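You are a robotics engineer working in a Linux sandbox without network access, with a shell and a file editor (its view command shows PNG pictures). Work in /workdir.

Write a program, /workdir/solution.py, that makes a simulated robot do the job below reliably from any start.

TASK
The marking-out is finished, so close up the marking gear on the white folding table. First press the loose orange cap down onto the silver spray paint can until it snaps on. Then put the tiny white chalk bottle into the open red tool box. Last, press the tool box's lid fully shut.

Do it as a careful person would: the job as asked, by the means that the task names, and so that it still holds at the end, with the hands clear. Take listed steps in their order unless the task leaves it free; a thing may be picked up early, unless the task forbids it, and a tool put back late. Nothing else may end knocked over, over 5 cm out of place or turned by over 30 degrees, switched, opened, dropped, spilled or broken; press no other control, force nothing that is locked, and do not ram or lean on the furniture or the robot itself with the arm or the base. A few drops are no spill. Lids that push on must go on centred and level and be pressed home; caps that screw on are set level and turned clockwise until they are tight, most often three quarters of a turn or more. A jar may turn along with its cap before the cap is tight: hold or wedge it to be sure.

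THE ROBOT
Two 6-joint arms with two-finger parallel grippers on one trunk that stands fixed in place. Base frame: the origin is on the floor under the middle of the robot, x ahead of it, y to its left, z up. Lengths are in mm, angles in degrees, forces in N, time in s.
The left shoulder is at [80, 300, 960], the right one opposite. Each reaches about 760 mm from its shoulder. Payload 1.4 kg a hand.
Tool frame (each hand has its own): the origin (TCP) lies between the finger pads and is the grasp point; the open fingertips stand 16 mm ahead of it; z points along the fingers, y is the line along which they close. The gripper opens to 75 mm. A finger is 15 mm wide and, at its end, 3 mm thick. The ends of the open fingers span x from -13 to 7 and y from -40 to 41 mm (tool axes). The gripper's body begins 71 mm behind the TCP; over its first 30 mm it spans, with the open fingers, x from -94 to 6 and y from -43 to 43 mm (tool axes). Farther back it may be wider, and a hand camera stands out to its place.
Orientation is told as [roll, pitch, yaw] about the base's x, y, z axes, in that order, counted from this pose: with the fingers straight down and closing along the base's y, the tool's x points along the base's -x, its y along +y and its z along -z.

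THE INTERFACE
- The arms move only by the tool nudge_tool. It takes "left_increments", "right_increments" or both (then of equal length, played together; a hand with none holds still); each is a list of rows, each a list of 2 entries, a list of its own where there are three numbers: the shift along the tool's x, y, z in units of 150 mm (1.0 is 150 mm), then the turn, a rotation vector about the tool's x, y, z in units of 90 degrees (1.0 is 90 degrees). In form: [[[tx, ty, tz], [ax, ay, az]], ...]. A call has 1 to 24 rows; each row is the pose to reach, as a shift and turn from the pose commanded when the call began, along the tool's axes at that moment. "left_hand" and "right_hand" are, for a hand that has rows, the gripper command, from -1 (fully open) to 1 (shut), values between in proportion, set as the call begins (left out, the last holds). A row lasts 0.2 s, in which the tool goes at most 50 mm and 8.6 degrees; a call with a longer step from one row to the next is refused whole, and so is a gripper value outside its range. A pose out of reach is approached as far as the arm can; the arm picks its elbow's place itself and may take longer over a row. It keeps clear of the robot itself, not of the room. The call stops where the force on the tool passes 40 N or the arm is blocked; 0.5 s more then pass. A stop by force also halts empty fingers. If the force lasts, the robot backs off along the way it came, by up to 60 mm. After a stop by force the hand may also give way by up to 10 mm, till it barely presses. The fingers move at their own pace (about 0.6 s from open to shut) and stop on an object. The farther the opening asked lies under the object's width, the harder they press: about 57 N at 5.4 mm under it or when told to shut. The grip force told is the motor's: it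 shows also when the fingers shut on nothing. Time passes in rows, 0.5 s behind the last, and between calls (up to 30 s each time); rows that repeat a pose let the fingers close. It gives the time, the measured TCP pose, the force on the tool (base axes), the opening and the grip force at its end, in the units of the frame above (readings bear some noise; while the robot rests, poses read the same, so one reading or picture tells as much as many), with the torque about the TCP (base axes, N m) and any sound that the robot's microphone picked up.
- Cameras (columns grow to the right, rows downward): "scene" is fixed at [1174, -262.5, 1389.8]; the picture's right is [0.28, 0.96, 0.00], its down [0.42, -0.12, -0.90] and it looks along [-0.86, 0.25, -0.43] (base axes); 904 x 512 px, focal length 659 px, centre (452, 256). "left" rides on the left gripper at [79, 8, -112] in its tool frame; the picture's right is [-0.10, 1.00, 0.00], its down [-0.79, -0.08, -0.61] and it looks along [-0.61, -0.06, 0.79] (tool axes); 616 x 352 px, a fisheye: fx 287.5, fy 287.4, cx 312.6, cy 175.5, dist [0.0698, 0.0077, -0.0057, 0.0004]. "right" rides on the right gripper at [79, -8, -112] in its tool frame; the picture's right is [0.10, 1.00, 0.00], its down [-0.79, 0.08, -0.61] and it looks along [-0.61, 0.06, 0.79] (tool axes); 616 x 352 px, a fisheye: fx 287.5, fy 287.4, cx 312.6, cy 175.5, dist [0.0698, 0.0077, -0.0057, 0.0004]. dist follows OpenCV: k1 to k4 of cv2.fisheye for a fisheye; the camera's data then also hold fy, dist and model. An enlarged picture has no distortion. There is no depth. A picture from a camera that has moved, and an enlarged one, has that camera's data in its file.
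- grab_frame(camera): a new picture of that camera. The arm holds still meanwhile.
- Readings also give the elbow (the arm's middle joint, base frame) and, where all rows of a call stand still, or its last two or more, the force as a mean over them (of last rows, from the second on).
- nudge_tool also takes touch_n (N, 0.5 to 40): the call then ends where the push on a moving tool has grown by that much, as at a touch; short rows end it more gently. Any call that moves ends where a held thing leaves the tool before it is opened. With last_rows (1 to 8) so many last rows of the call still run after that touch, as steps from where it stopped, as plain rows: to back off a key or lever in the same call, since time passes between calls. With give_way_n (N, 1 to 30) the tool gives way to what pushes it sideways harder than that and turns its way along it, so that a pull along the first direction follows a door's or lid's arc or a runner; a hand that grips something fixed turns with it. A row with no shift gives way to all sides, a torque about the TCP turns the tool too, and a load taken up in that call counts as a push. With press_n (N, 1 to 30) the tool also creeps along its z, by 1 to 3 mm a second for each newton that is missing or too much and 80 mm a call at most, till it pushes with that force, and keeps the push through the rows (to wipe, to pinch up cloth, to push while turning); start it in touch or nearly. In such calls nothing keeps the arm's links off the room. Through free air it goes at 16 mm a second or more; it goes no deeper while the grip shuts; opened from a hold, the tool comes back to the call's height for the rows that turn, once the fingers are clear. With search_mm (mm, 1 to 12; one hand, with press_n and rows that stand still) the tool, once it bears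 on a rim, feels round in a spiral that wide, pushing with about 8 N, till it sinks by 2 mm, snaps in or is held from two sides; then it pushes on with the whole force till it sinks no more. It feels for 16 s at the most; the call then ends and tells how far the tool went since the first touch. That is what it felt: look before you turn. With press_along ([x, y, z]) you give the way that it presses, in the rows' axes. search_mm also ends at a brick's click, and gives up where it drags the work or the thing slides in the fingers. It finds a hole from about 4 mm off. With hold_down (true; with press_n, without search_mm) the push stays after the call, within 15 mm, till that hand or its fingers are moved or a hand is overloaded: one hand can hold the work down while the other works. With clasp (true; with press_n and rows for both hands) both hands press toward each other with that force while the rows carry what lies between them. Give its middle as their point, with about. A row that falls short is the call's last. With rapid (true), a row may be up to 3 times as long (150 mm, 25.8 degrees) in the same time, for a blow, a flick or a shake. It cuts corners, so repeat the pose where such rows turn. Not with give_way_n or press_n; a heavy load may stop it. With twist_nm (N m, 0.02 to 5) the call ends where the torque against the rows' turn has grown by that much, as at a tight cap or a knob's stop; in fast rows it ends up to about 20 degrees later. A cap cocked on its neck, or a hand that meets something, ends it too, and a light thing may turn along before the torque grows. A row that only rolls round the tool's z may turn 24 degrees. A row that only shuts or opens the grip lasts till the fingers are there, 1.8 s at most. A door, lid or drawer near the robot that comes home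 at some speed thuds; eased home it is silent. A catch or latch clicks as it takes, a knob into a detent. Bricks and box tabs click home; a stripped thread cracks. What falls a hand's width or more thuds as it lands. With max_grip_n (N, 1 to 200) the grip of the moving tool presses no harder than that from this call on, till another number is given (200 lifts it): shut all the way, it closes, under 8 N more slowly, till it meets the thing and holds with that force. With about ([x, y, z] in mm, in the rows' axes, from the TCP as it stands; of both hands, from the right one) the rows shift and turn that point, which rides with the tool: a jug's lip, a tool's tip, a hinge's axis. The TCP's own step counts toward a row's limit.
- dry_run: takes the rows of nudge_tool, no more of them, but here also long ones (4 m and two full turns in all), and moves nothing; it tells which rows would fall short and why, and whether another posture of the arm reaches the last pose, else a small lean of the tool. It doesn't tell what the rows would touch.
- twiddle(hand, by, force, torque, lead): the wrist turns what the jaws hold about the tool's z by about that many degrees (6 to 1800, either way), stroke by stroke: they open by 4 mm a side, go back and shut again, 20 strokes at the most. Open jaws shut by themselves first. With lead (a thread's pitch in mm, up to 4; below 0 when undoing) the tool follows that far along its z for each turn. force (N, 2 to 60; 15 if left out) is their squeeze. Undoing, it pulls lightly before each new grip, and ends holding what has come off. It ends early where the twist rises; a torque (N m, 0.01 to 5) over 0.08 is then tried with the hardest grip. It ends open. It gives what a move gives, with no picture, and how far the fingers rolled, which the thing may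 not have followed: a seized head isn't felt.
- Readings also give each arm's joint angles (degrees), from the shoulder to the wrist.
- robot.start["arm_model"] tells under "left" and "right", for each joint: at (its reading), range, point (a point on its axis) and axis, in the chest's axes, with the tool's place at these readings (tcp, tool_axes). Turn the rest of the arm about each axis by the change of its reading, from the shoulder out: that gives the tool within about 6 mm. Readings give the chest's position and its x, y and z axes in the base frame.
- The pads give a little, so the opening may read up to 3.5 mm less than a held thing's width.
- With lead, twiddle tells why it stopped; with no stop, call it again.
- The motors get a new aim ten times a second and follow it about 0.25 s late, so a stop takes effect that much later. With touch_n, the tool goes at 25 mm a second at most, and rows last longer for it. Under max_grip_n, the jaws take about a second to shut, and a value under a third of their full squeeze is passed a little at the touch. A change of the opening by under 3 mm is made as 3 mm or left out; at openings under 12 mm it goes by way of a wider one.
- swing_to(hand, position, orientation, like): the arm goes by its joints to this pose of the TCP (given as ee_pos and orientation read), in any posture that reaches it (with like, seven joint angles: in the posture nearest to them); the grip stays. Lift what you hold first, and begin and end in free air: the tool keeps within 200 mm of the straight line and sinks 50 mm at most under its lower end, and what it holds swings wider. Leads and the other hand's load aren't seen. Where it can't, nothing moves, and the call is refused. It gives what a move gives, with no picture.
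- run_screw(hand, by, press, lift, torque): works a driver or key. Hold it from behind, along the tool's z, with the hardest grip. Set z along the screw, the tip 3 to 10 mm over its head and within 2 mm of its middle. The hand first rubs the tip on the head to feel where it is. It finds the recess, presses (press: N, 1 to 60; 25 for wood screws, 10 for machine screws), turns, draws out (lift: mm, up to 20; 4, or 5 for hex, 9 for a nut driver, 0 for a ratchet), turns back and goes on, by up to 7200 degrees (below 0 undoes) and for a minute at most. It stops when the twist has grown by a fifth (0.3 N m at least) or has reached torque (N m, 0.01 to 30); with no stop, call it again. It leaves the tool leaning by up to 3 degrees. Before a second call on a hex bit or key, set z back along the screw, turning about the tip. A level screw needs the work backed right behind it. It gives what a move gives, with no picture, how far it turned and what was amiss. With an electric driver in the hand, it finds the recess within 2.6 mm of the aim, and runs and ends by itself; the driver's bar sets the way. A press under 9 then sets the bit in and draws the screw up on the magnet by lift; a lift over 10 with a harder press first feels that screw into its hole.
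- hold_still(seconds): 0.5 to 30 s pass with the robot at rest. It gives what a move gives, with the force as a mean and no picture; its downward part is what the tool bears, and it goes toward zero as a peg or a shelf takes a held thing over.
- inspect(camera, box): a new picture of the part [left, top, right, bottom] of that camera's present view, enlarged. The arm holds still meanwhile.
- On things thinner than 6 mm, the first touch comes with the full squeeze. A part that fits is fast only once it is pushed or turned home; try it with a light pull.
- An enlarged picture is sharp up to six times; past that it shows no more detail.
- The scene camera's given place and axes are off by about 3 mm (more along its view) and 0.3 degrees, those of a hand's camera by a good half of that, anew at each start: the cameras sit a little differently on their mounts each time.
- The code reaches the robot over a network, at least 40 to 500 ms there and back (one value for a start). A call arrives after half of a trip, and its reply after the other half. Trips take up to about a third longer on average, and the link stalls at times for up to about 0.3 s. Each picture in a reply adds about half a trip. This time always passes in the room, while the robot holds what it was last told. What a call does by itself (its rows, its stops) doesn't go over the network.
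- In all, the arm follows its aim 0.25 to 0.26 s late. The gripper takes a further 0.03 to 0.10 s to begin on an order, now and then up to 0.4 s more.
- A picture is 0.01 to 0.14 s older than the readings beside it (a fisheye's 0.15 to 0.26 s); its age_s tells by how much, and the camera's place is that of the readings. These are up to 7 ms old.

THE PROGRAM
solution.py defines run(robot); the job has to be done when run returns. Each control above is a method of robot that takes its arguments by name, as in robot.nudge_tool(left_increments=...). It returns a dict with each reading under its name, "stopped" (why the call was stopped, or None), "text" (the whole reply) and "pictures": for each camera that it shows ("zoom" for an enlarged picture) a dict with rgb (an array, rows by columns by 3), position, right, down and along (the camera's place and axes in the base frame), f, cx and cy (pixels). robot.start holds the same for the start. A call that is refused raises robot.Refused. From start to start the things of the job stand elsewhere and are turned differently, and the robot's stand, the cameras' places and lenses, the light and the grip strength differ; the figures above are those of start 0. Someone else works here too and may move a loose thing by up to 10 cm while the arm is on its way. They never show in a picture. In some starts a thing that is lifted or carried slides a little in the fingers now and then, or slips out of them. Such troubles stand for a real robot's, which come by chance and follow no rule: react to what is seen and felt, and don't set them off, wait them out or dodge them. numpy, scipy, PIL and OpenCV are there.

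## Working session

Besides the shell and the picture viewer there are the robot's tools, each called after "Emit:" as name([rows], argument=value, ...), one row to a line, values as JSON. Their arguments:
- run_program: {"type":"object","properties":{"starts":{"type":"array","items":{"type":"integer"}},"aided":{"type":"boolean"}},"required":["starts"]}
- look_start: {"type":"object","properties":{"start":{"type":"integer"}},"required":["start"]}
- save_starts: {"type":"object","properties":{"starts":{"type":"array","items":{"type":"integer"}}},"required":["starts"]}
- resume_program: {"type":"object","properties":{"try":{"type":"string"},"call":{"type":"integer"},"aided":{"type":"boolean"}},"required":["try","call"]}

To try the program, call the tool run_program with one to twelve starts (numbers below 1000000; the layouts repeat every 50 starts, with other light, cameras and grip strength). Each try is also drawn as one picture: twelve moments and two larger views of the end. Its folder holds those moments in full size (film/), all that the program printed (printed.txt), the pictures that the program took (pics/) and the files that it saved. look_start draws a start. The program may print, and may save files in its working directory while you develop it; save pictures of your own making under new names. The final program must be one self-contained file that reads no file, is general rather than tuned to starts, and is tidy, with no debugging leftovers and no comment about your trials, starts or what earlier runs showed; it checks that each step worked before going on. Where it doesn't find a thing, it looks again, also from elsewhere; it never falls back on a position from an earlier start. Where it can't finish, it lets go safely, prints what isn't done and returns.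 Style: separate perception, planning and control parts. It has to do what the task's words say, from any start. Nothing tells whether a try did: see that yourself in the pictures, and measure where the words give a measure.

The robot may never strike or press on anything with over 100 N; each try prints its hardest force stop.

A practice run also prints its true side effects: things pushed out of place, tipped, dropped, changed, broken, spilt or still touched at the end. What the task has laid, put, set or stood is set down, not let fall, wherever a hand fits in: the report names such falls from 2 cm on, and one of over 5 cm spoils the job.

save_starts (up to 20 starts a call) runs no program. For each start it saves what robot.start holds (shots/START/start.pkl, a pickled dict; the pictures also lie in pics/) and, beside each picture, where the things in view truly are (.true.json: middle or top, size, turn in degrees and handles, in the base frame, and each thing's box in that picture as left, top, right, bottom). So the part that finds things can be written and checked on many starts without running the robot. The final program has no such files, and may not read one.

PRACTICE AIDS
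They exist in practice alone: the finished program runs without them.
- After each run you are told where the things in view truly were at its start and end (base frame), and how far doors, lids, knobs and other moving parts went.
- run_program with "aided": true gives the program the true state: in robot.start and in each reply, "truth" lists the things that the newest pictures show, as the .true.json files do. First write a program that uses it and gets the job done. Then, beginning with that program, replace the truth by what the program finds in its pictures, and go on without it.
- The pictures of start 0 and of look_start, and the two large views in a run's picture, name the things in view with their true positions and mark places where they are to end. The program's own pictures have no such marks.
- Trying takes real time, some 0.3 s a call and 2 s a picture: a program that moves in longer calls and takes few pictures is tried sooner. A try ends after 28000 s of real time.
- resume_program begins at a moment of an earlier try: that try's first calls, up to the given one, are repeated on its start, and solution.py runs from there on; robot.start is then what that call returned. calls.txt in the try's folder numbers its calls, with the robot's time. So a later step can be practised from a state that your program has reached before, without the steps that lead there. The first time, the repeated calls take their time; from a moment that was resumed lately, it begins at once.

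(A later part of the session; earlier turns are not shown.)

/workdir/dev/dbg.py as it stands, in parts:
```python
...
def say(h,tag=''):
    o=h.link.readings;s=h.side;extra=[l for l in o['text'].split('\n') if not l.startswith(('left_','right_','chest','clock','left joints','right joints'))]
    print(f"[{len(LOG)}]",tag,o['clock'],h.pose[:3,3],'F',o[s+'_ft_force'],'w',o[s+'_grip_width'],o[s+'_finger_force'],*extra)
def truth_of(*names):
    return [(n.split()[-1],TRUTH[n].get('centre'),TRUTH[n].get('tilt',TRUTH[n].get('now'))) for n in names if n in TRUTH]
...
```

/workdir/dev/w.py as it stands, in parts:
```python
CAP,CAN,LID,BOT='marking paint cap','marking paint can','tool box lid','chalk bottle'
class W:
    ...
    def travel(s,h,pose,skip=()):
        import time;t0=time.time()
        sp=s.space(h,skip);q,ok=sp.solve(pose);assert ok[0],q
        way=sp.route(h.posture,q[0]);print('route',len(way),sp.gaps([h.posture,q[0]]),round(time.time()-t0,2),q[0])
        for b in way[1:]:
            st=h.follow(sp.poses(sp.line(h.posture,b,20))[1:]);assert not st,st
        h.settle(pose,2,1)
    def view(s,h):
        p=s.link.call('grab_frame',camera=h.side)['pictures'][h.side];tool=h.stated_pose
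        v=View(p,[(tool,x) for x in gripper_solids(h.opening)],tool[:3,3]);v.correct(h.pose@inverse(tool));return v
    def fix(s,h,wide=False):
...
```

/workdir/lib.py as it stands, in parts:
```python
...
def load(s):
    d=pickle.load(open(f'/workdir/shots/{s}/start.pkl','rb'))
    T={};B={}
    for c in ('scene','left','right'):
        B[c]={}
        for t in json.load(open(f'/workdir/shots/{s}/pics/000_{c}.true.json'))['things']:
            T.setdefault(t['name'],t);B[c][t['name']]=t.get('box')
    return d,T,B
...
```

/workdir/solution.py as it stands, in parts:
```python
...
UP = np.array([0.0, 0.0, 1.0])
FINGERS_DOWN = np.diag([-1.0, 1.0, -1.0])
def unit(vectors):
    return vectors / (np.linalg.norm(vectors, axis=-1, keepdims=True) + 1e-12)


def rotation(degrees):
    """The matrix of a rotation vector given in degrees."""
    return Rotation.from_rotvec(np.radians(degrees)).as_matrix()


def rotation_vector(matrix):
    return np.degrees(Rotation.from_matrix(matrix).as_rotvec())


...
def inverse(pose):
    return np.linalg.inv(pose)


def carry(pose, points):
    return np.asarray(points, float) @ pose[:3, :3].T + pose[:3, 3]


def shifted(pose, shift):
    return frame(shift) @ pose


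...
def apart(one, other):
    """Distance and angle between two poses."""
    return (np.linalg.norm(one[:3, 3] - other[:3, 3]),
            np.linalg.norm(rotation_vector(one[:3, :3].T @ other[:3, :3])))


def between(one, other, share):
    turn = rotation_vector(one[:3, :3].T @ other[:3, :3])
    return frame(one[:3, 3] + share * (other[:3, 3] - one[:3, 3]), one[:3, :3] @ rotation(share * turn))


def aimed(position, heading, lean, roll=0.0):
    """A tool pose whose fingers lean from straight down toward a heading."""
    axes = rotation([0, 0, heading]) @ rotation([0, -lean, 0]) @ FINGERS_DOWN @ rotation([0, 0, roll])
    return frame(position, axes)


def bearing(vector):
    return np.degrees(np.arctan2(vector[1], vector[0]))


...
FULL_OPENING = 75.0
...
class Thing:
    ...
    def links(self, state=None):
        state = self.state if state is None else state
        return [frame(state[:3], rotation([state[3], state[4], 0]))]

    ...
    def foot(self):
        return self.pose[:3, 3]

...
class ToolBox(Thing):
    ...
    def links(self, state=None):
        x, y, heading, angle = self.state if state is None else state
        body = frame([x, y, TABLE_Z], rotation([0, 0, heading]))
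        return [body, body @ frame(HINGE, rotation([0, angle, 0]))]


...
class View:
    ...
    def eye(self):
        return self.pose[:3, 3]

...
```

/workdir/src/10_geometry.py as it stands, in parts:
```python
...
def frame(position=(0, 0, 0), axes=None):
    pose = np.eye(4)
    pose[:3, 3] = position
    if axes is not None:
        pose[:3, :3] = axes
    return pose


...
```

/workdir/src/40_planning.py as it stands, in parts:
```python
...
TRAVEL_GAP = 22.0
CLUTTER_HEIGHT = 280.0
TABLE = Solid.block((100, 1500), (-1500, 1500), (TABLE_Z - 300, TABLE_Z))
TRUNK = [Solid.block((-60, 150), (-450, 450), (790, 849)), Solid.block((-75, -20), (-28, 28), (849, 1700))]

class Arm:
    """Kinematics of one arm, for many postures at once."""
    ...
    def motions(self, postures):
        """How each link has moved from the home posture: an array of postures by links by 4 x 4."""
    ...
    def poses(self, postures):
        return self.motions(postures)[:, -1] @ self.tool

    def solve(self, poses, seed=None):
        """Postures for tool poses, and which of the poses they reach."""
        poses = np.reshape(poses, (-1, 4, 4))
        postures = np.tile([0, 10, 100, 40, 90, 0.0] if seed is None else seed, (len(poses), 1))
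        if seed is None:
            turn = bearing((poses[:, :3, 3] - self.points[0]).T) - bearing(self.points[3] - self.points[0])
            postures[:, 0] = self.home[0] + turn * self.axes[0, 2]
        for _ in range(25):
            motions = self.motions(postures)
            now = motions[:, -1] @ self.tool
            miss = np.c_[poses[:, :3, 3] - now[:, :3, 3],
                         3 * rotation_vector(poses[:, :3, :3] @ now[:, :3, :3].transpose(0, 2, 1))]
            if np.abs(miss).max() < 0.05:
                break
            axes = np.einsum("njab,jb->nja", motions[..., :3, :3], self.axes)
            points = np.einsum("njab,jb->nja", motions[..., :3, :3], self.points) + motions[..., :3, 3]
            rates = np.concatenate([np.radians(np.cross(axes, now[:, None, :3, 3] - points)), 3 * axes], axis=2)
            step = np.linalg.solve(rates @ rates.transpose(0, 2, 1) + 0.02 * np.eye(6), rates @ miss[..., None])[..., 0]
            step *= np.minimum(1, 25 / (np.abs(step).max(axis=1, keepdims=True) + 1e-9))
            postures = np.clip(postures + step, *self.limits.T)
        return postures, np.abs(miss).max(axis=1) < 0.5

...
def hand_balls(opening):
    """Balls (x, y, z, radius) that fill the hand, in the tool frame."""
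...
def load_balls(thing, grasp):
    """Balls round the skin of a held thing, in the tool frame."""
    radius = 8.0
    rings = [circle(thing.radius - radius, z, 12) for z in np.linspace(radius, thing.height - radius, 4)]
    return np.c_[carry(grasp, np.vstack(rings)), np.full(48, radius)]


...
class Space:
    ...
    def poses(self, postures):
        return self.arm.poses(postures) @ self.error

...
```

```bash
cd /workdir && python3 - <<'E'
from devlib import *
np.set_printoptions(precision=2)
st,LOG=pickle.load(open('runs/007_start3/log.pkl','rb'));D=pickle.load(open('runs/007_start3/D.pkl','rb'))
arm=Arm(st['arm_model']['left'],frame([0,0,960]))
def jac(q):
    m=arm.motions(q)[0];now=m[-1]@arm.tool
    ax=np.einsum('jab,jb->ja',m[:,:3,:3],arm.axes);p=np.einsum('jab,jb->ja',m[:,:3,:3],arm.points)+m[:,:3,3]
    return np.c_[np.cross(ax,now[:3,3]-p)/1000,ax]
E=np.array([d[0]-d[1] for d in D]);T=np.array([-jac(d[1])@np.r_[d[2],d[3]] for d in D])
for j in range(6):
    s=slice(1+13*j,14+13*j)
    print(j,'cmd',np.array([d[0][j] for d in D[s]])-D[0][1][j]);print('  got',np.array([d[1][j] for d in D[s]])-D[0][1][j]);print('  tau',T[s,j])
for i in range(79,len(D)): print(E[i],T[i])
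for j in range(6):
    A=np.c_[E[:94,j],np.ones(94)];k=np.linalg.lstsq(A,T[:94,j],rcond=None)[0];print(j,'K Nm/rad',k[0]*57.3,k[1],np.std(A@k-T[:94,j]))
E
```

```text
0 cmd [ 0.3  0.6  0.9  1.2  1.8  2.4  1.8  1.2  0.6  0.  -0.6 -1.2 -0. ]
  got [ 0.2  0.4  0.8  1.   1.7  2.1  1.9  1.5  0.8  0.2 -0.6 -0.9 -0.3]
  tau [ 0.31  0.53  0.11  0.11  0.44  0.45 -0.08 -0.07 -0.41 -0.35 -0.26 -0.18  0.35]
1 cmd [ 0.3   0.6   0.9   1.2   1.8   2.39  1.8   1.2   0.6  -0.01 -0.6  -1.21 -0.  ]
  got [ 0.1  0.2  0.4  0.8  1.4  1.7  1.7  1.6  1.   0.8  0.1 -0.4 -0.1]
  tau [ 0.3   0.34  0.41 -0.25 -0.02 -0.09 -0.1   0.22  0.33 -0.08  0.34 -0.28 -0.55]
2 cmd [ 0.3  0.6  0.9  1.2  1.8  2.4  1.8  1.2  0.6  0.  -0.6 -1.2 -0. ]
  got [ 0.   0.   0.   0.8  1.1  1.9  1.9  1.5  0.6  0.3 -0.5 -0.9 -0.4]
  tau [ 0.33  1.05  1.25 -1.18  0.6   0.64 -0.52 -1.65 -1.3  -0.44 -1.12 -1.88  0.72]
3 cmd [ 0.5   1.    1.5   2.    3.    4.    3.    2.    1.    0.01 -1.   -2.   -0.  ]
  got [ 0.2  0.9  0.9  1.5  2.5  3.5  3.4  2.4  1.4  0.5 -0.9 -1.7 -0.4]
  tau [ 0.59 -0.66  0.13  0.78 -0.3  -0.64 -1.12 -0.3  -0.09 -1.06  0.53 -0.36  0.98]
4 cmd [ 0.5  1.   1.5  2.   3.   4.   3.   2.   1.   0.  -1.  -2.  -0. ]
  got [ 0.5  0.9  1.3  1.6  2.8  3.7  3.3  2.5  1.6  0.5 -0.5 -1.4 -0.4]
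  tau [ 0.03  0.12 -0.03 -0.04  0.01  0.06 -0.03  0.02 -0.08  0.02 -0.06 -0.24  0.21]
5 cmd [ 0.5  1.   1.5  2.   3.   4.   3.   2.   1.   0.  -1.  -2.  -0. ]
  got [ 0.2  0.5  1.4  1.4  2.4  3.4  2.9  2.1  1.2  0.4 -0.7 -1.7 -0.4]
  tau [-0.    0.12  0.01  0.04  0.05  0.02 -0.12 -0.17 -0.04 -0.08 -0.03 -0.08  0.01]
[ 0.11  0.42  0.47 -0.68  0.11  0.13] [ 0.13  0.47  0.16 -0.11 -0.1   0.09]
[ 0.21  0.35  0.51 -0.74  0.11  0.23] [ 0.23  0.92  1.43  0.67 -0.07 -0.  ]
[ 0.21  0.31  0.48 -0.77  0.1   0.13] [ 0.23  0.75  0.19 -0.08 -0.1   0.09]
[ 0.11  1.08  0.53 -0.9   0.11  0.13] [ 0.12  0.9   0.67  0.17 -0.04  0.05]
[ 0.31  1.67  0.75 -0.51  0.11  0.23] [ 0.09  2.25  0.59 -0.09 -0.   -0.02]
[0.31 2.27 0.84 0.19 0.11 0.23] [-0.21  2.68  0.53 -0.16  0.11 -0.03]
[0.31 2.79 1.02 1.   0.21 0.23] [-0.25  3.49  1.64  0.42  0.09 -0.04]
[0.31 3.22 1.06 2.33 0.11 0.23] [-0.33  3.76  1.07  0.16  0.13 -0.03]
[0.11 3.66 1.19 3.36 0.11 0.13] [ 0.17  4.72  0.98  0.09 -0.07  0.06]
[0.21 3.92 1.68 4.01 0.11 0.23] [ 0.24  4.84  1.42  0.41 -0.09  0.01]
[0.11 1.82 1.67 6.02 0.11 0.13] [ 0.12  2.73  2.51  1.22 -0.06  0.03]
[0.11 0.47 1.45 5.69 0.11 0.13] [ 0.21  1.29  1.63  0.83 -0.11  0.07]
[ 0.11 -0.32  1.23  3.2   0.11  0.13] [0.01 1.4  2.39 1.25 0.   0.06]
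[ 0.11 -0.74  0.21  0.64  0.11  0.13] [-0.22  0.84  1.88  1.03  0.09 -0.03]
[ 0.11 -0.39 -0.52  0.02  0.1   0.13] [ 0.13 -1.91 -1.71 -0.55 -0.07  0.07]
[ 0.05 -0.01  0.03 -0.01 -0.03 -0.02] [ 0.05 -0.07  0.16  0.08 -0.02 -0.  ]
[ 0.21 -0.97 -0.23 -0.19  0.21  0.13] [-0.17 -0.78  0.27  0.45  0.1  -0.06]
0 K Nm/rad -6.526857491821428 0.06595876807730774 0.22114124076982766
1 K Nm/rad 65.29791247790459 0.08782933968362856 0.5467225856568657
2 K Nm/rad 88.00711814896407 -0.27278910137330814 0.9379108325715042
3 K Nm/rad 10.935513965820366 -0.07251825837453688 0.6103455395565154
4 K Nm/rad 7.877254197858406 -0.020479063824019386 0.10776997025083272
5 K Nm/rad 1.7851402588183354 0.015455718964072402 0.05561206024245862
```

```bash
cd /workdir && python3 - <<'E'
s=open('src/40_planning.py').read()
old=s[s.index("            axes = np.einsum(\"njab,jb->nja\", motions[..., :3, :3], self.axes)"):s.index("            step = np.linalg.solve(rates @")]
s=s.replace(old,"""            rates = self.rates(motions, now[:, :3, 3]) * np.repeat([np.pi / 180, 3], 3)
""")
s=s.replace('''    def solve(self, poses, seed=None):
        """Postures for tool poses''','''    def rates(self, motions, places):
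        """For each posture and joint, the shift of a place on the hand and its turn, per radian."""
        axes = np.einsum("njab,jb->nja", motions[..., :3, :3], self.axes)
        points = np.einsum("njab,jb->nja", motions[..., :3, :3], self.points) + motions[..., :3, 3]
        return np.concatenate([np.cross(axes, places[:, None] - points), axes], axis=2)

    def give(self, posture, place, force):
        """The degrees by which the soft joints yield while the hand pushes with a force at a place."""
        levers = self.rates(self.motions(posture), np.atleast_2d(place))[0, :, :3] / 1000
        return np.degrees(levers @ force / JOINT_STIFFNESS)

    def solve(self, poses, seed=None):
        """Postures for tool poses''')
s=s.replace("CLUTTER_HEIGHT = 280.0\n","CLUTTER_HEIGHT = 280.0\nJOINT_STIFFNESS = np.array([80.0, 80, 80, 10, 10, 10])  # N m per radian\n")
open('src/40_planning.py','w').write(s)
E
cat > src/50_control.py <<'E'
# =============================================================================================
# Control
# =============================================================================================

class Trouble(Exception):
    """A step did not go as planned."""


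class Link:
    """The robot, with its latest readings and the sounds heard since they were last cleared."""

    def __init__(self, robot):
        self.robot, self.readings, self.sounds = robot, robot.start, ""

    def call(self, name, **arguments):
        try:
            reply = getattr(self.robot, name)(**arguments)
        except self.robot.Refused as refusal:
            raise Trouble(f"{name} was refused: {refusal}") from None
        if "left_ee_pos" in reply:
            self.readings = reply
        self.sounds += str(reply.get("heard") or "")
        return reply


class Hand:
    """One arm. Its poses are true ones: the readings corrected by what its camera has shown."""

    STILL = [[0, 0, 0], [0, 0, 0]]
    MOST_ROWS = 24

    def __init__(self, link, side):
        start = link.robot.start
        self.link, self.side = link, side
        self.arm = Arm(start["arm_model"][side], frame(start["chest position"], np.array(start["chest axes"]).T))
        self.error = np.eye(4)
        self.command = self.stated_pose
        self.load = self.grasp = None

    def reading(self, name):
        return self.link.readings[f"{self.side}_{name}"]

    @property
    def stated_pose(self):
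        angles = Rotation.from_euler("xyz", self.reading("orientation"), degrees=True)
        return frame(self.reading("ee_pos"), angles.as_matrix() @ FINGERS_DOWN)

    @property
    def pose(self):
        return self.stated_pose @ self.error

    @property
    def posture(self):
        return np.array(self.reading("joint angles"))[self.arm.moving]

    @property
    def opening(self):
        return self.reading("grip_width")

    def balls(self, opening=None):
        balls = hand_balls(self.opening if opening is None else opening)
        return balls if self.load is None else np.vstack([balls, load_balls(self.load, self.grasp)])

    def nudge(self, rows, **options):
        return self.link.call("nudge_tool", **{f"{self.side}_increments": rows}, **options)

    def steer(self, commands, step, **options):
        """Lead the commanded pose through poses at step mm a row. Returns why the arm stopped early, or None."""
        way = [self.command, *commands]
        spans = np.array([apart(one, other) for one, other in zip(way, way[1:])])
        ends = np.r_[0, np.cumsum(np.maximum(spans[:, 0] / step, spans[:, 1] / min(7.0, step / 2)) + 1e-6)]
        count = int(np.ceil(ends[-1]))
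        places = np.interp(np.arange(1, count + 1) * ends[-1] / count, ends, np.arange(len(way))) - 1e-9
        targets = np.array([between(way[int(p)], way[int(p) + 1], p % 1) for p in places])
        for first in range(0, count, self.MOST_ROWS):
            batch = targets[first:first + self.MOST_ROWS]
            rows = [[(s[:3, 3] / 150).tolist(), (rotation_vector(s[:3, :3]) / 90).tolist()]
                    for s in inverse(self.command) @ batch]
            stopped = self.nudge(rows, **options)["stopped"]
            self.command = self.stated_pose if stopped else batch[-1]
            if stopped:
                return stopped
        return None

    def follow(self, poses, step=30.0, **options):
        return self.steer(np.asarray(poses) @ inverse(self.error), step, **options)

    def settle(self, target, within=1.0, tries=4):
        """Work off what the joints' friction leaves between the hand and its target."""
        for _ in range(tries):
            distance, angle = apart(self.pose, target)
            if distance < within and angle < 1.5 * within:
                return
            miss = inverse(self.stated_pose) @ target @ inverse(self.error)
            if self.steer([self.command @ between(np.eye(4), miss, 0.8)], 15.0):
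                return

    def bear(self, pose, place, force, step=12.0):
        """Command what makes the hand push with a force at a place while it stays at a pose."""
        stated = pose @ inverse(self.error)
        posture = self.posture
        yielded = self.arm.poses([posture, posture + self.arm.give(posture, place, force)])
        return self.steer([stated @ inverse(yielded[0]) @ yielded[1]], step)

    def set_opening(self, opening, force=200):
        command = float(np.clip(1 - 2 * opening / FULL_OPENING, -1, 1))
        return self.nudge([self.STILL], max_grip_n=force, **{f"{self.side}_hand": command})


E
cat > dev/e4.py <<'E'
def run(robot):
    w=W(robot);L,R=w.hands['left'],w.hands['right'];cap,can,box=w.T['cap'],w.T['can'],w.T['tool box']
    w.travel(R,aimed([250,-280,1040],0,20));w.travel(L,aimed([290,200,1010],-30,10));w.fix(L,True)
    g=aimed(cap.foot+[0,0,38],-65,25)
    p=g@frame([0,0,-60]);w.travel(L,p);w.fix(L)
    p=g@frame([0,0,-35]);L.follow([p],10);say(L,'pre');L.settle(p);say(L,'settled');w.fix(L)
    L.follow([g],5);say(L,'down');L.settle(g);say(L,'at')
    L.set_opening(0,25);say(L,'shut');L.load=cap;L.grasp=inverse(L.pose)@cap.pose
    L.follow([shifted(L.pose,[0,0,40])],10);say(L,'lift');w.fix(L)
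    def target(z):
        ref=aimed([0,0,0],bearing(can.foot-L.arm.points[0]),25);cur=ref@L.grasp;sw=np.cross(cur[:3,2],UP);Rr=rotation(unit(sw)*np.degrees(np.arcsin(np.linalg.norm(sw))))@ref[:3,:3]
        return frame(can.foot+[0,0,z]-Rr@L.grasp[:3,3],Rr)
    w.travel(L,target(225));w.fix(L)
    for z in (185,171):
        L.follow([target(z)],5);say(L,z);L.settle(target(z));say(L,z);w.fix(L)
    hold=target(166.5);aim=hold.copy()
    for f in (2,5,8,11,14,17,20,23,26,29):
        L.bear(aim,hold[:3,3],-f*UP);w.view(L);say(L,f'press {f}');print('    ',truth_of(CAP,CAN),rotation_vector(L.pose[:3,:3]@hold[:3,:3].T))
        aim[:2,3]+=.7*(hold[:2,3]-L.pose[:2,3])
        if 'snap' in w.link.sounds:break
    hold[2,3]=L.pose[2,3];L.follow([hold],8);say(L,'eased');w.view(L);print('    ',truth_of(CAP,CAN))
    L.set_opening(75);say(L,'open');L.load=None;cap.state[:]=[*can.foot[:2],906,0,0]
    L.follow([L.pose@frame([0,0,-70])],10);say(L,'back');w.view(L);print('    ',truth_of(CAP,CAN))
    def pinch(a,back=0,lean=None):
        st=box.state.copy();st[3]=a;lid=box.links(st)[1]
        return aimed(carry(lid,[-150,197,10]),-8,lean or min(180-a-10,92))@frame([0,0,-back])
    L.set_opening(40)
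    w.travel(L,pinch(105,60));w.fix(L);L.follow([pinch(105)],10);L.settle(pinch(105));say(L,'at lid');w.view(L)
    L.set_opening(0,20);say(L,'pinched');w.view(L)
    for a in (95,85,75,68):
        L.follow([pinch(a)],6);w.view(L);say(L,a);print('   ',pinch(a)[:3,3],truth_of(LID,'tool box'))
    L.set_opening(30);w.view(L);say(L,'open');print('   ',truth_of(LID,'tool box'))
    L.follow([L.pose@frame([0,0,-60])],6);w.view(L);say(L,'back');print('   ',truth_of(LID,'tool box'))
    w.link.call('hold_still',seconds=10);w.link.call('grab_frame',camera='scene');say(L,'later');print('   ',truth_of(LID,'tool box'))
E
cat src/[1-5]*.py dev/w.py dev/e4.py dev/dbg.py > solution.py
```

```text
(no output)
```

Emit:
run_program(starts=[3], aided=true)

```text
start 3: the program ran to its end; ended at 77 s after 70 calls; force stops 0; side effects: none; picture: runs/008_start3/film.png
truly, at the start (base frame, mm): marking paint can middle [379.0, 79.0, 842.0], turned -87.0 degrees; chalk bottle middle [295.0, -49.0, 777.0], turned 165.0 degrees; tool box middle [530.0, -40.0, 801.0], turned -90.0 degrees; tool box lid middle [705.0, -40.0, 957.0], turned to 105.0 degrees (shut 0.0, open 105.0); delivery note middle [420.0, 340.0, 740.0], its own corners [[346.0, 181.0, 740.0], [552.0, 225.0, 740.0], [494.0, 499.0, 740.0], [288.0, 455.0, 740.0]], 100% lying open; travel mug lid middle [600.0, 465.0, 938.0], turned 0.0 degrees; travel mug middle [600.0, 465.0, 833.0], turned 0.0 degrees; marking paint cap middle [260.0, 100.0, 768.0], turned 0.0 degrees; white screw carton middle [472.0, -515.0, 875.0], turned -4.0 degrees; anchor box middle [810.0, 220.0, 777.0], turned -12.0 degrees; folding plan table middle [578.0, 667.0, 370.0], turned 0.0 degrees; orange carton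 back flap middle [744.0, -490.0, 918.0], turned to 118.0 degrees (shut 0.0, open 200.0)
truly, at the end (base frame, mm): marking paint can middle [379.0, 79.0, 842.0], turned -87.0 degrees; chalk bottle middle [295.0, -49.0, 777.0], turned 164.0 degrees; tool box middle [526.0, -38.0, 801.0], turned -89.0 degrees; tool box lid middle [700.0, -36.0, 957.0], turned to 105.0 degrees (shut 0.0, open 105.0); marking paint cap middle [379.0, 79.0, 933.0], turned 30.0 degrees; travel mug lid middle [600.0, 465.0, 938.0], turned 0.0 degrees; delivery note middle [420.0, 340.0, 740.0], its own corners [[346.0, 181.0, 740.0], [552.0, 225.0, 740.0], [494.0, 499.0, 740.0], [288.0, 455.0, 740.0]], 100% lying open; travel mug middle [600.0, 465.0, 833.0], turned 0.0 degrees; anchor box middle [810.0, 220.0, 777.0], turned -12.0 degrees; white screw carton middle [472.0, -515.0, 875.0], turned -4.0 degrees; lid middle [850.0, 420.0, 935.0], turned 0.0 degrees; water bottle middle [850.0, 420.0, 839.0], turned 0.0 degrees
truly, parts that move: tool box lid turns from 0 (shut) to 105 (open) degrees: 105 at the start, 72.9 to 105 on the way, 105 at the end; orange carton back flap turns from 0 (shut) to 200 (open) degrees: 118 at the start, 118 to 118 on the way, 118 at the end
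    [('cap', [379.0, 80.0, 935.0], 0), ('can', [379.0, 79.0, 842.0], 0)] [-0.2 -0.  -0.1]
[35] press 5 35.1 [380.2  81.  943.6] F [-0.7, 0.2, 4.1] w 66.9 24.9
     [('cap', [379.0, 79.0, 935.0], 0), ('can', [379.0, 79.0, 842.0], 0)] [ 0.2  0.3 -0.2]
[37] press 8 36.0 [380.7  81.  942.9] F [-1.9, 1.1, 7.5] w 66.9 25.1
     [('cap', [379.0, 79.0, 934.0], 1), ('can', [379.0, 79.0, 842.0], 0)] [ 0.4  0.9 -0.1]
[39] press 11 36.9 [380.1  80.3 942.2] F [-3.9, 3.6, 8.7] w 66.9 25.4
     [('cap', [379.0, 79.0, 934.0], 1), ('can', [379.0, 79.0, 842.0], 0)] [ 0.7  1.2 -0. ]
[41] press 14 37.8 [380.3  81.2 941.2] F [-1.8, 1.9, 13.3] w 66.9 24.8 heard: snap
     [('cap', [379.0, 79.0, 933.0], 0), ('can', [379.0, 79.0, 842.0], 0)] [ 0.8  1.5 -0.1]
[42] eased 39.9 [381.   81.1 943.1] F [3.7, -2.5, 4.1] w 66.9 25.4
     [('cap', [379.0, 79.0, 933.0], 0), ('can', [379.0, 79.0, 842.0], 0)]
[44] open 41.2 [381.   81.3 943. ] F [0.3, -0.1, 0.3] w 74.9 0.0
[45] back 43.4 [ 358.8   97.  1000.5] F [0.4, -0.3, -2.2] w 74.9 0.0
     [('cap', [379.0, 79.0, 933.0], 0), ('can', [379.0, 79.0, 842.0], 0)]
route 2 [23.  29.4] 0.01 [15.4 27.2 80.9  7.  96.7  0.9]
  err [ 4.4  3.6 -4.3] [ 0.5 -0.  -1.8] sd [2.5 0.3 1.4 0.1 0.9 0.3] [0.0, 0.0, 0.0, 0.7]
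[53] at lid 51.6 [ 684.4  156.5 1006.6] F [-12.0, 3.4, -3.4] w 40.0 0.1
[55] pinched 54.8 [ 685.   158.6 1006.1] F [-7.6, 1.6, 0.4] w 3.8 21.3
[58] 95 56.7 [ 664.8  158.8 1011.7] F [9.5, -2.4, 0.5] w 3.8 21.4
    [ 659.   157.  1012.6] [('lid', [691.0, -40.0, 966.0], 96.8), ('box', [530.0, -40.0, 801.0], 0)]
[60] 85 58.4 [ 638.5  158.4 1014.1] F [10.4, -2.9, -0.8] w 3.8 21.3
    [ 632.9  157.  1014.3] [('lid', [672.0, -40.0, 974.0], 86.7), ('box', [530.0, -40.0, 801.0], 0)]
[62] 75 60.1 [ 612.1  159.1 1012. ] F [8.0, -2.3, -1.9] w 4.2 22.1
    [ 606.8  157.  1011.5] [('lid', [653.0, -40.0, 978.0], 76.6), ('box', [530.0, -40.0, 801.0], 0)]
[64] 68 61.6 [ 595.1  161.  1010.4] F [8.5, -2.2, -1.3] w 4.2 22.1
    [ 589.1  157.  1006.8] [('lid', [641.0, -37.0, 979.0], 72.9), ('box', [526.0, -38.0, 801.0], 0)]
[66] open 63.1 [ 595.4  161.5 1010.1] F [0.6, 0.2, -0.2] w 30.1 0.0
    [('lid', [699.0, -36.0, 958.0], 104.1), ('box', [526.0, -38.0, 801.0], 0)]
[68] back 65.8 [ 537.6  168.7 1001.6] F [3.1, -1.0, -1.1] w 30.1 0.0
    [('lid', [700.0, -36.0, 957.0], 105.0), ('box', [526.0, -38.0, 801.0], 0)]
[70] later 76.5 [ 537.2  168.6 1001.4] F [3.1, -0.8, -1.5] w 30.1 0.0
    [('lid', [700.0, -36.0, 957.0], 105.0), ('box', [526.0, -38.0, 801.0], 0)]
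```

```bash
cd /workdir && cat src/10_geometry.py src/20_shapes.py
```

```text
"""Cap the spray can, put the chalk bottle into the tool box and press its lid shut.

Parts: geometry, shapes, perception, planning, control, and the job that ties them together.
Lengths are in mm; poses are 4 x 4 matrices in the base frame unless a name says otherwise.
"""
import itertools

import cv2
import numpy as np
from scipy import ndimage
from scipy.spatial import ConvexHull
from scipy.spatial.transform import Rotation

# =============================================================================================
# Geometry
# =============================================================================================

UP = np.array([0.0, 0.0, 1.0])
FINGERS_DOWN = np.diag([-1.0, 1.0, -1.0])


def unit(vectors):
    return vectors / (np.linalg.norm(vectors, axis=-1, keepdims=True) + 1e-12)


def rotation(degrees):
    """The matrix of a rotation vector given in degrees."""
    return Rotation.from_rotvec(np.radians(degrees)).as_matrix()


def rotation_vector(matrix):
    return np.degrees(Rotation.from_matrix(matrix).as_rotvec())


def frame(position=(0, 0, 0), axes=None):
    pose = np.eye(4)
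    pose[:3, 3] = position
    if axes is not None:
        pose[:3, :3] = axes
    return pose


def inverse(pose):
    return np.linalg.inv(pose)


def carry(pose, points):
    return np.asarray(points, float) @ pose[:3, :3].T + pose[:3, 3]


def shifted(pose, shift):
    return frame(shift) @ pose


def turned_about(point, degrees):
    """The motion that turns about a point by a rotation vector."""
    return frame(point, rotation(degrees)) @ frame(-np.asarray(point, float))


def apart(one, other):
    """Distance and angle between two poses."""
    return (np.linalg.norm(one[:3, 3] - other[:3, 3]),
            np.linalg.norm(rotation_vector(one[:3, :3].T @ other[:3, :3])))


def between(one, other, share):
    turn = rotation_vector(one[:3, :3].T @ other[:3, :3])
    return frame(one[:3, 3] + share * (other[:3, 3] - one[:3, 3]), one[:3, :3] @ rotation(share * turn))


def aimed(position, heading, lean, roll=0.0):
    """A tool pose whose fingers lean from straight down toward a heading."""
    axes = rotation([0, 0, heading]) @ rotation([0, -lean, 0]) @ FINGERS_DOWN @ rotation([0, 0, roll])
    return frame(position, axes)


def bearing(vector):
    return np.degrees(np.arctan2(vector[1], vector[0]))


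def circle(radius, height, count=40):
    angles = np.arange(count) * 2 * np.pi / count
    return np.c_[radius * np.cos(angles), radius * np.sin(angles), np.full(count, float(height))]


class Solid:
    """A convex body, given by points whose hull it is."""

    def __init__(self, points):
        points = np.asarray(points, float)
        hull = ConvexHull(points)
        self.corners = points[hull.vertices]
        self.planes = np.unique(hull.equations.round(4), axis=0)
        ends, faces = [], []
        for face, (corners, neighbours) in enumerate(zip(hull.simplices, hull.neighbors)):
            for k, other in enumerate(neighbours):
                if other > face and hull.equations[face, :3] @ hull.equations[other, :3] < 1 - 1e-7:
                    ends.append(points[np.delete(corners, k)])
                    faces.append(hull.equations[[face, other]])
        self.ends, self.faces = np.array(ends), np.array(faces)

    @classmethod
    def block(cls, *spans):
        return cls(list(itertools.product(*spans)))

    @classmethod
    def lathed(cls, *rings, count=40):
        return cls(np.vstack([circle(radius, height, count) for radius, height in rings]))

    def hides(self, eye, points, slack=0.0):
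        """Which points lie behind the body, grown by slack, as seen from the eye."""
        height = self.planes[:, :3] @ eye + self.planes[:, 3] - slack
        slope = (points - eye) @ self.planes[:, :3].T
        share = -height / np.where(np.abs(slope) < 1e-9, 1e-9, slope)
        enters = np.where(slope < 0, share, 0.0).max(axis=1)
        leaves = np.where(slope >= 0, share, 1.0).min(axis=1)
        return enters < np.minimum(leaves, 1.0)

    def outline(self, eye, spacing):
        """Points of the silhouette, each with the outward normal that is square to the line of sight."""
        facing = self.faces[..., :3] @ eye + self.faces[..., 3] > 0
        rim = facing[:, 0] != facing[:, 1]
        ends, outward = self.ends[rim], self.faces[rim, :, :3].sum(axis=1)
        lengths = np.linalg.norm(ends[:, 1] - ends[:, 0], axis=1)
        counts = np.diff(np.round(np.r_[0, np.cumsum(lengths)] / spacing)).astype(int)
        edge = np.repeat(np.arange(len(ends)), counts)
        share = (np.arange(len(edge)) - np.repeat(np.cumsum(counts) - counts, counts) + 0.5) / counts[edge]
        along = ends[edge, 1] - ends[edge, 0]
        points = ends[edge, 0] + share[:, None] * along
        normals = unit(np.cross(along, points - eye))
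        return points, normals * np.sign((normals * outward[edge]).sum(axis=1, keepdims=True))


class Hoop:
    """A circle drawn on a lathed body: a rim or the border of a band, seen where its surface faces the eye."""

    def __init__(self, radius, height, facing=(1.0, 0.0), across=(0.0, 1.0)):
        self.radius, self.height, self.facing, self.across = radius, height, facing, across

    def outline(self, eye, spacing):
        points = circle(self.radius, self.height, max(12, int(2 * np.pi * self.radius / spacing)))
        radial = unit(points * [1, 1, 0])
        normals = unit(np.cross(np.cross(UP, radial), points - eye))
        normals *= np.sign((normals * (self.across[0] * radial + self.across[1] * UP)).sum(axis=1, keepdims=True))
        seen = (unit(self.facing[0] * radial + self.facing[1] * UP) * unit(eye - points)).sum(axis=1) > 0.15
        return points[seen], normals[seen]


# =============================================================================================
# Shapes of the things and of the robot
# =============================================================================================

TABLE_Z = 740.0
CAP_RADIUS, CAP_HEIGHT = 33.0, 56.0
CAN_RADIUS, CAN_SHOULDER, CAN_HEIGHT = 33.0, 166.5, 205.0
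BOTTLE_RADIUS, BOTTLE_HEIGHT = 17.0, 75.0
BOX_HALF_DEPTH, BOX_HALF_WIDTH, BOX_HEIGHT, BOX_FLOOR = 104.0, 200.0, 123.0, 5.0
HINGE = np.array([106.0, 0.0, 124.0])
LID_LENGTH, LID_DEPTH, LID_OPEN = 210.0, 57.0, 105.0
FULL_OPENING = 75.0

# A tint weighs red, green and blue so that the sum falls outward across an edge; ANY takes every edge.
ANY = np.zeros(3)
ORANGE = np.array([0.75, -0.15, -0.6])
RED = np.array([0.8, -0.5, -0.3])
BLUE = np.array([-0.9, -0.1, 0.5])
DARK = np.array([-0.33, -0.34, -0.33])


def rounded_plate(low, high, half_width, radius, height):
    """Points round a rectangle with rounded corners."""
    return np.vstack([circle(radius, height, 16) + [x, y, 0] for x in (low + radius, high - radius)
                      for y in (radius - half_width, half_width - radius)])


def tray(low, high, half_width, base, rim, wall=5.0):
    """The bottom and four walls of an open box."""
    along, across, upward = (low, high), (-half_width, half_width), (base, rim)
    return [Solid.block(along, across, (base, base + wall * np.sign(rim - base))),
            Solid.block((low, low + wall), across, upward), Solid.block((high - wall, high), across, upward),
            Solid.block(along, (-half_width, wall - half_width), upward),
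            Solid.block(along, (half_width - wall, half_width), upward)]


class Thing:
    """A lathed thing. Its state is its foot's place and its tilt (a rotation vector about x and y).

    Marks are what a camera sees of it, as (link, Solid or Hoop, tint); hulls are what the arm must avoid.
    """

    name, marks, hulls = "", [], []
    radius = height = 0.0

    def __init__(self, x, y):
        self.state = np.array([x, y, TABLE_Z, 0.0, 0.0])

    def links(self, state=None):
        state = self.state if state is None else state
        return [frame(state[:3], rotation([state[3], state[4], 0]))]

    @property
    def pose(self):
        return self.links()[0]

    @property
    def foot(self):
        return self.pose[:3, 3]

    @property
    def axis(self):
        return self.pose[:3, 2]

    def put(self, pose):
        swing = np.cross(UP, pose[:3, 2])
        tilt = unit(swing + [1e-9, 0, 0]) * np.degrees(np.arctan2(np.linalg.norm(swing), pose[2, 2]))
        self.state = np.r_[pose[:3, 3], tilt[:2]]
        return self

    def screens(self):
        links = self.links()
        return [(links[link], shape) for link, shape, _ in self.marks if isinstance(shape, Solid)]

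    def obstacles(self):
        links = self.links()
        return [(links[link], solid) for link, solid in self.hulls]


class Cap(Thing):
    name, radius, height = "cap", CAP_RADIUS, CAP_HEIGHT
    marks = [(0, Solid.lathed((radius, 0), (radius, height - 1), (radius - 1, height), count=60), ORANGE)]
    hulls = [(0, Solid.lathed((radius + 0.5, 0), (radius + 0.5, height), count=16))]


class Can(Thing):
    name, radius, height = "can", CAN_RADIUS, CAN_HEIGHT
    marks = [(0, Solid.lathed((radius, 0), (radius, CAN_SHOULDER), count=60), ANY),
             (0, Solid.lathed((27.5, CAN_SHOULDER), (11.5, 190.5)), ANY),
             (0, Solid.lathed((6, 190.5), (6, height), count=20), ANY),
             (0, Hoop(radius, CAN_SHOULDER), ANY),
             (0, Hoop(27.5, CAN_SHOULDER, facing=(0.8, 0.6), across=(1, 0)), ANY),
             (0, Hoop(11.5, 190.5, facing=(0.8, 0.6), across=(1, 0)), ANY),
             (0, Hoop(radius, 53.0), ORANGE),
             (0, Hoop(radius, 50.0, across=(0, -1)), ORANGE)]
    hulls = [(0, Solid.lathed((radius + 0.5, 0), (radius + 0.5, CAN_SHOULDER), (7, height), count=16))]


class Bottle(Thing):
    name, radius, height = "bottle", BOTTLE_RADIUS, BOTTLE_HEIGHT
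    marks = [(0, Solid.lathed((15, 0), (radius, 2.5), (radius, 49), (15.5, 54), (11, 58.5), count=30), ANY),
             (0, Solid.lathed((11, 59), (11, 74), (10, height), count=24), ANY),
             (0, Hoop(radius, 39.5), BLUE),
             (0, Hoop(radius, 27.0, across=(0, -1)), BLUE)]
    hulls = [(0, Solid.lathed((radius, 0), (radius, 52), (11, height), count=12))]


class ToolBox(Thing):
    """Its state is x, y, the heading from its front toward its hinge, and the lid's angle."""

    name = "tool box"
    marks = [(0, Solid(np.vstack([rounded_plate(inset - BOX_HALF_DEPTH, BOX_HALF_DEPTH - inset,
                                                BOX_HALF_WIDTH - inset, 12, z)
                                  for inset, z in ((4, 0), (1, 5), (1, BOX_HEIGHT))])), DARK),
             (1, Solid(np.vstack([rounded_plate(inset - LID_LENGTH, -2 - inset, BOX_HALF_WIDTH - inset, 12, z)
                                  for inset, z in ((0, 0), (1, LID_DEPTH - 10), (4, LID_DEPTH - 3),
                                                   (11, LID_DEPTH))])), RED)]
    hulls = ([(0, solid) for solid in tray(-BOX_HALF_DEPTH, BOX_HALF_DEPTH, BOX_HALF_WIDTH, 0, BOX_HEIGHT)]
             + [(0, Solid.block((-BOX_HALF_DEPTH - 7, -BOX_HALF_DEPTH), (-160, 160), (0, BOX_HEIGHT)))]
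             + [(1, solid) for solid in tray(-LID_LENGTH, -2, BOX_HALF_WIDTH, LID_DEPTH, 0)]
             + [(1, Solid.block((-LID_LENGTH - 10, -LID_LENGTH), (-135, 135), (-8, 35))),
                (1, Solid([(x, side * y, z) for x in (-120, -92) for side in (-1, 1)
                           for y, z in ((92, LID_DEPTH), (65, LID_DEPTH + 35))]))])

    def __init__(self, x, y, heading):
        self.state = np.array([x, y, heading, LID_OPEN], float)

    def links(self, state=None):
        x, y, heading, angle = self.state if state is None else state
        body = frame([x, y, TABLE_Z], rotation([0, 0, heading]))
        return [body, body @ frame(HINGE, rotation([0, angle, 0]))]


def finger_corners(opening):
    """Both fingers as convex pieces in the tool frame: the blade and the shelf that carries it."""
    blade = np.array([(6, 0, 16), (-8, 0, 16), (6, 3, 16), (-8, 3, 16),
                      (7, 0, -55), (7, 24, -55), (-62, 0, -48), (-62, 22, -55)], float)
    shelf = np.array([(x, y, z) for x, z in ((7, -55), (7, -72), (-94, -57), (-94, -72), (-55, -45))
                      for y in (0, 24)], float)
    return [(piece + [0, opening / 2, 0]) * [1, side, 1] for side in (-1, 1) for piece in (blade, shelf)]


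def gripper_solids(opening):
    return [Solid(piece) for piece in finger_corners(opening)] + [
        Solid.block((-94, 7), (-43, 43), (-100, -60)), Solid.block((-75, -13), (-31, 31), (-275, -100)),
        Solid.block((-143, -75), (-32, 32), (-203, -134))]
```

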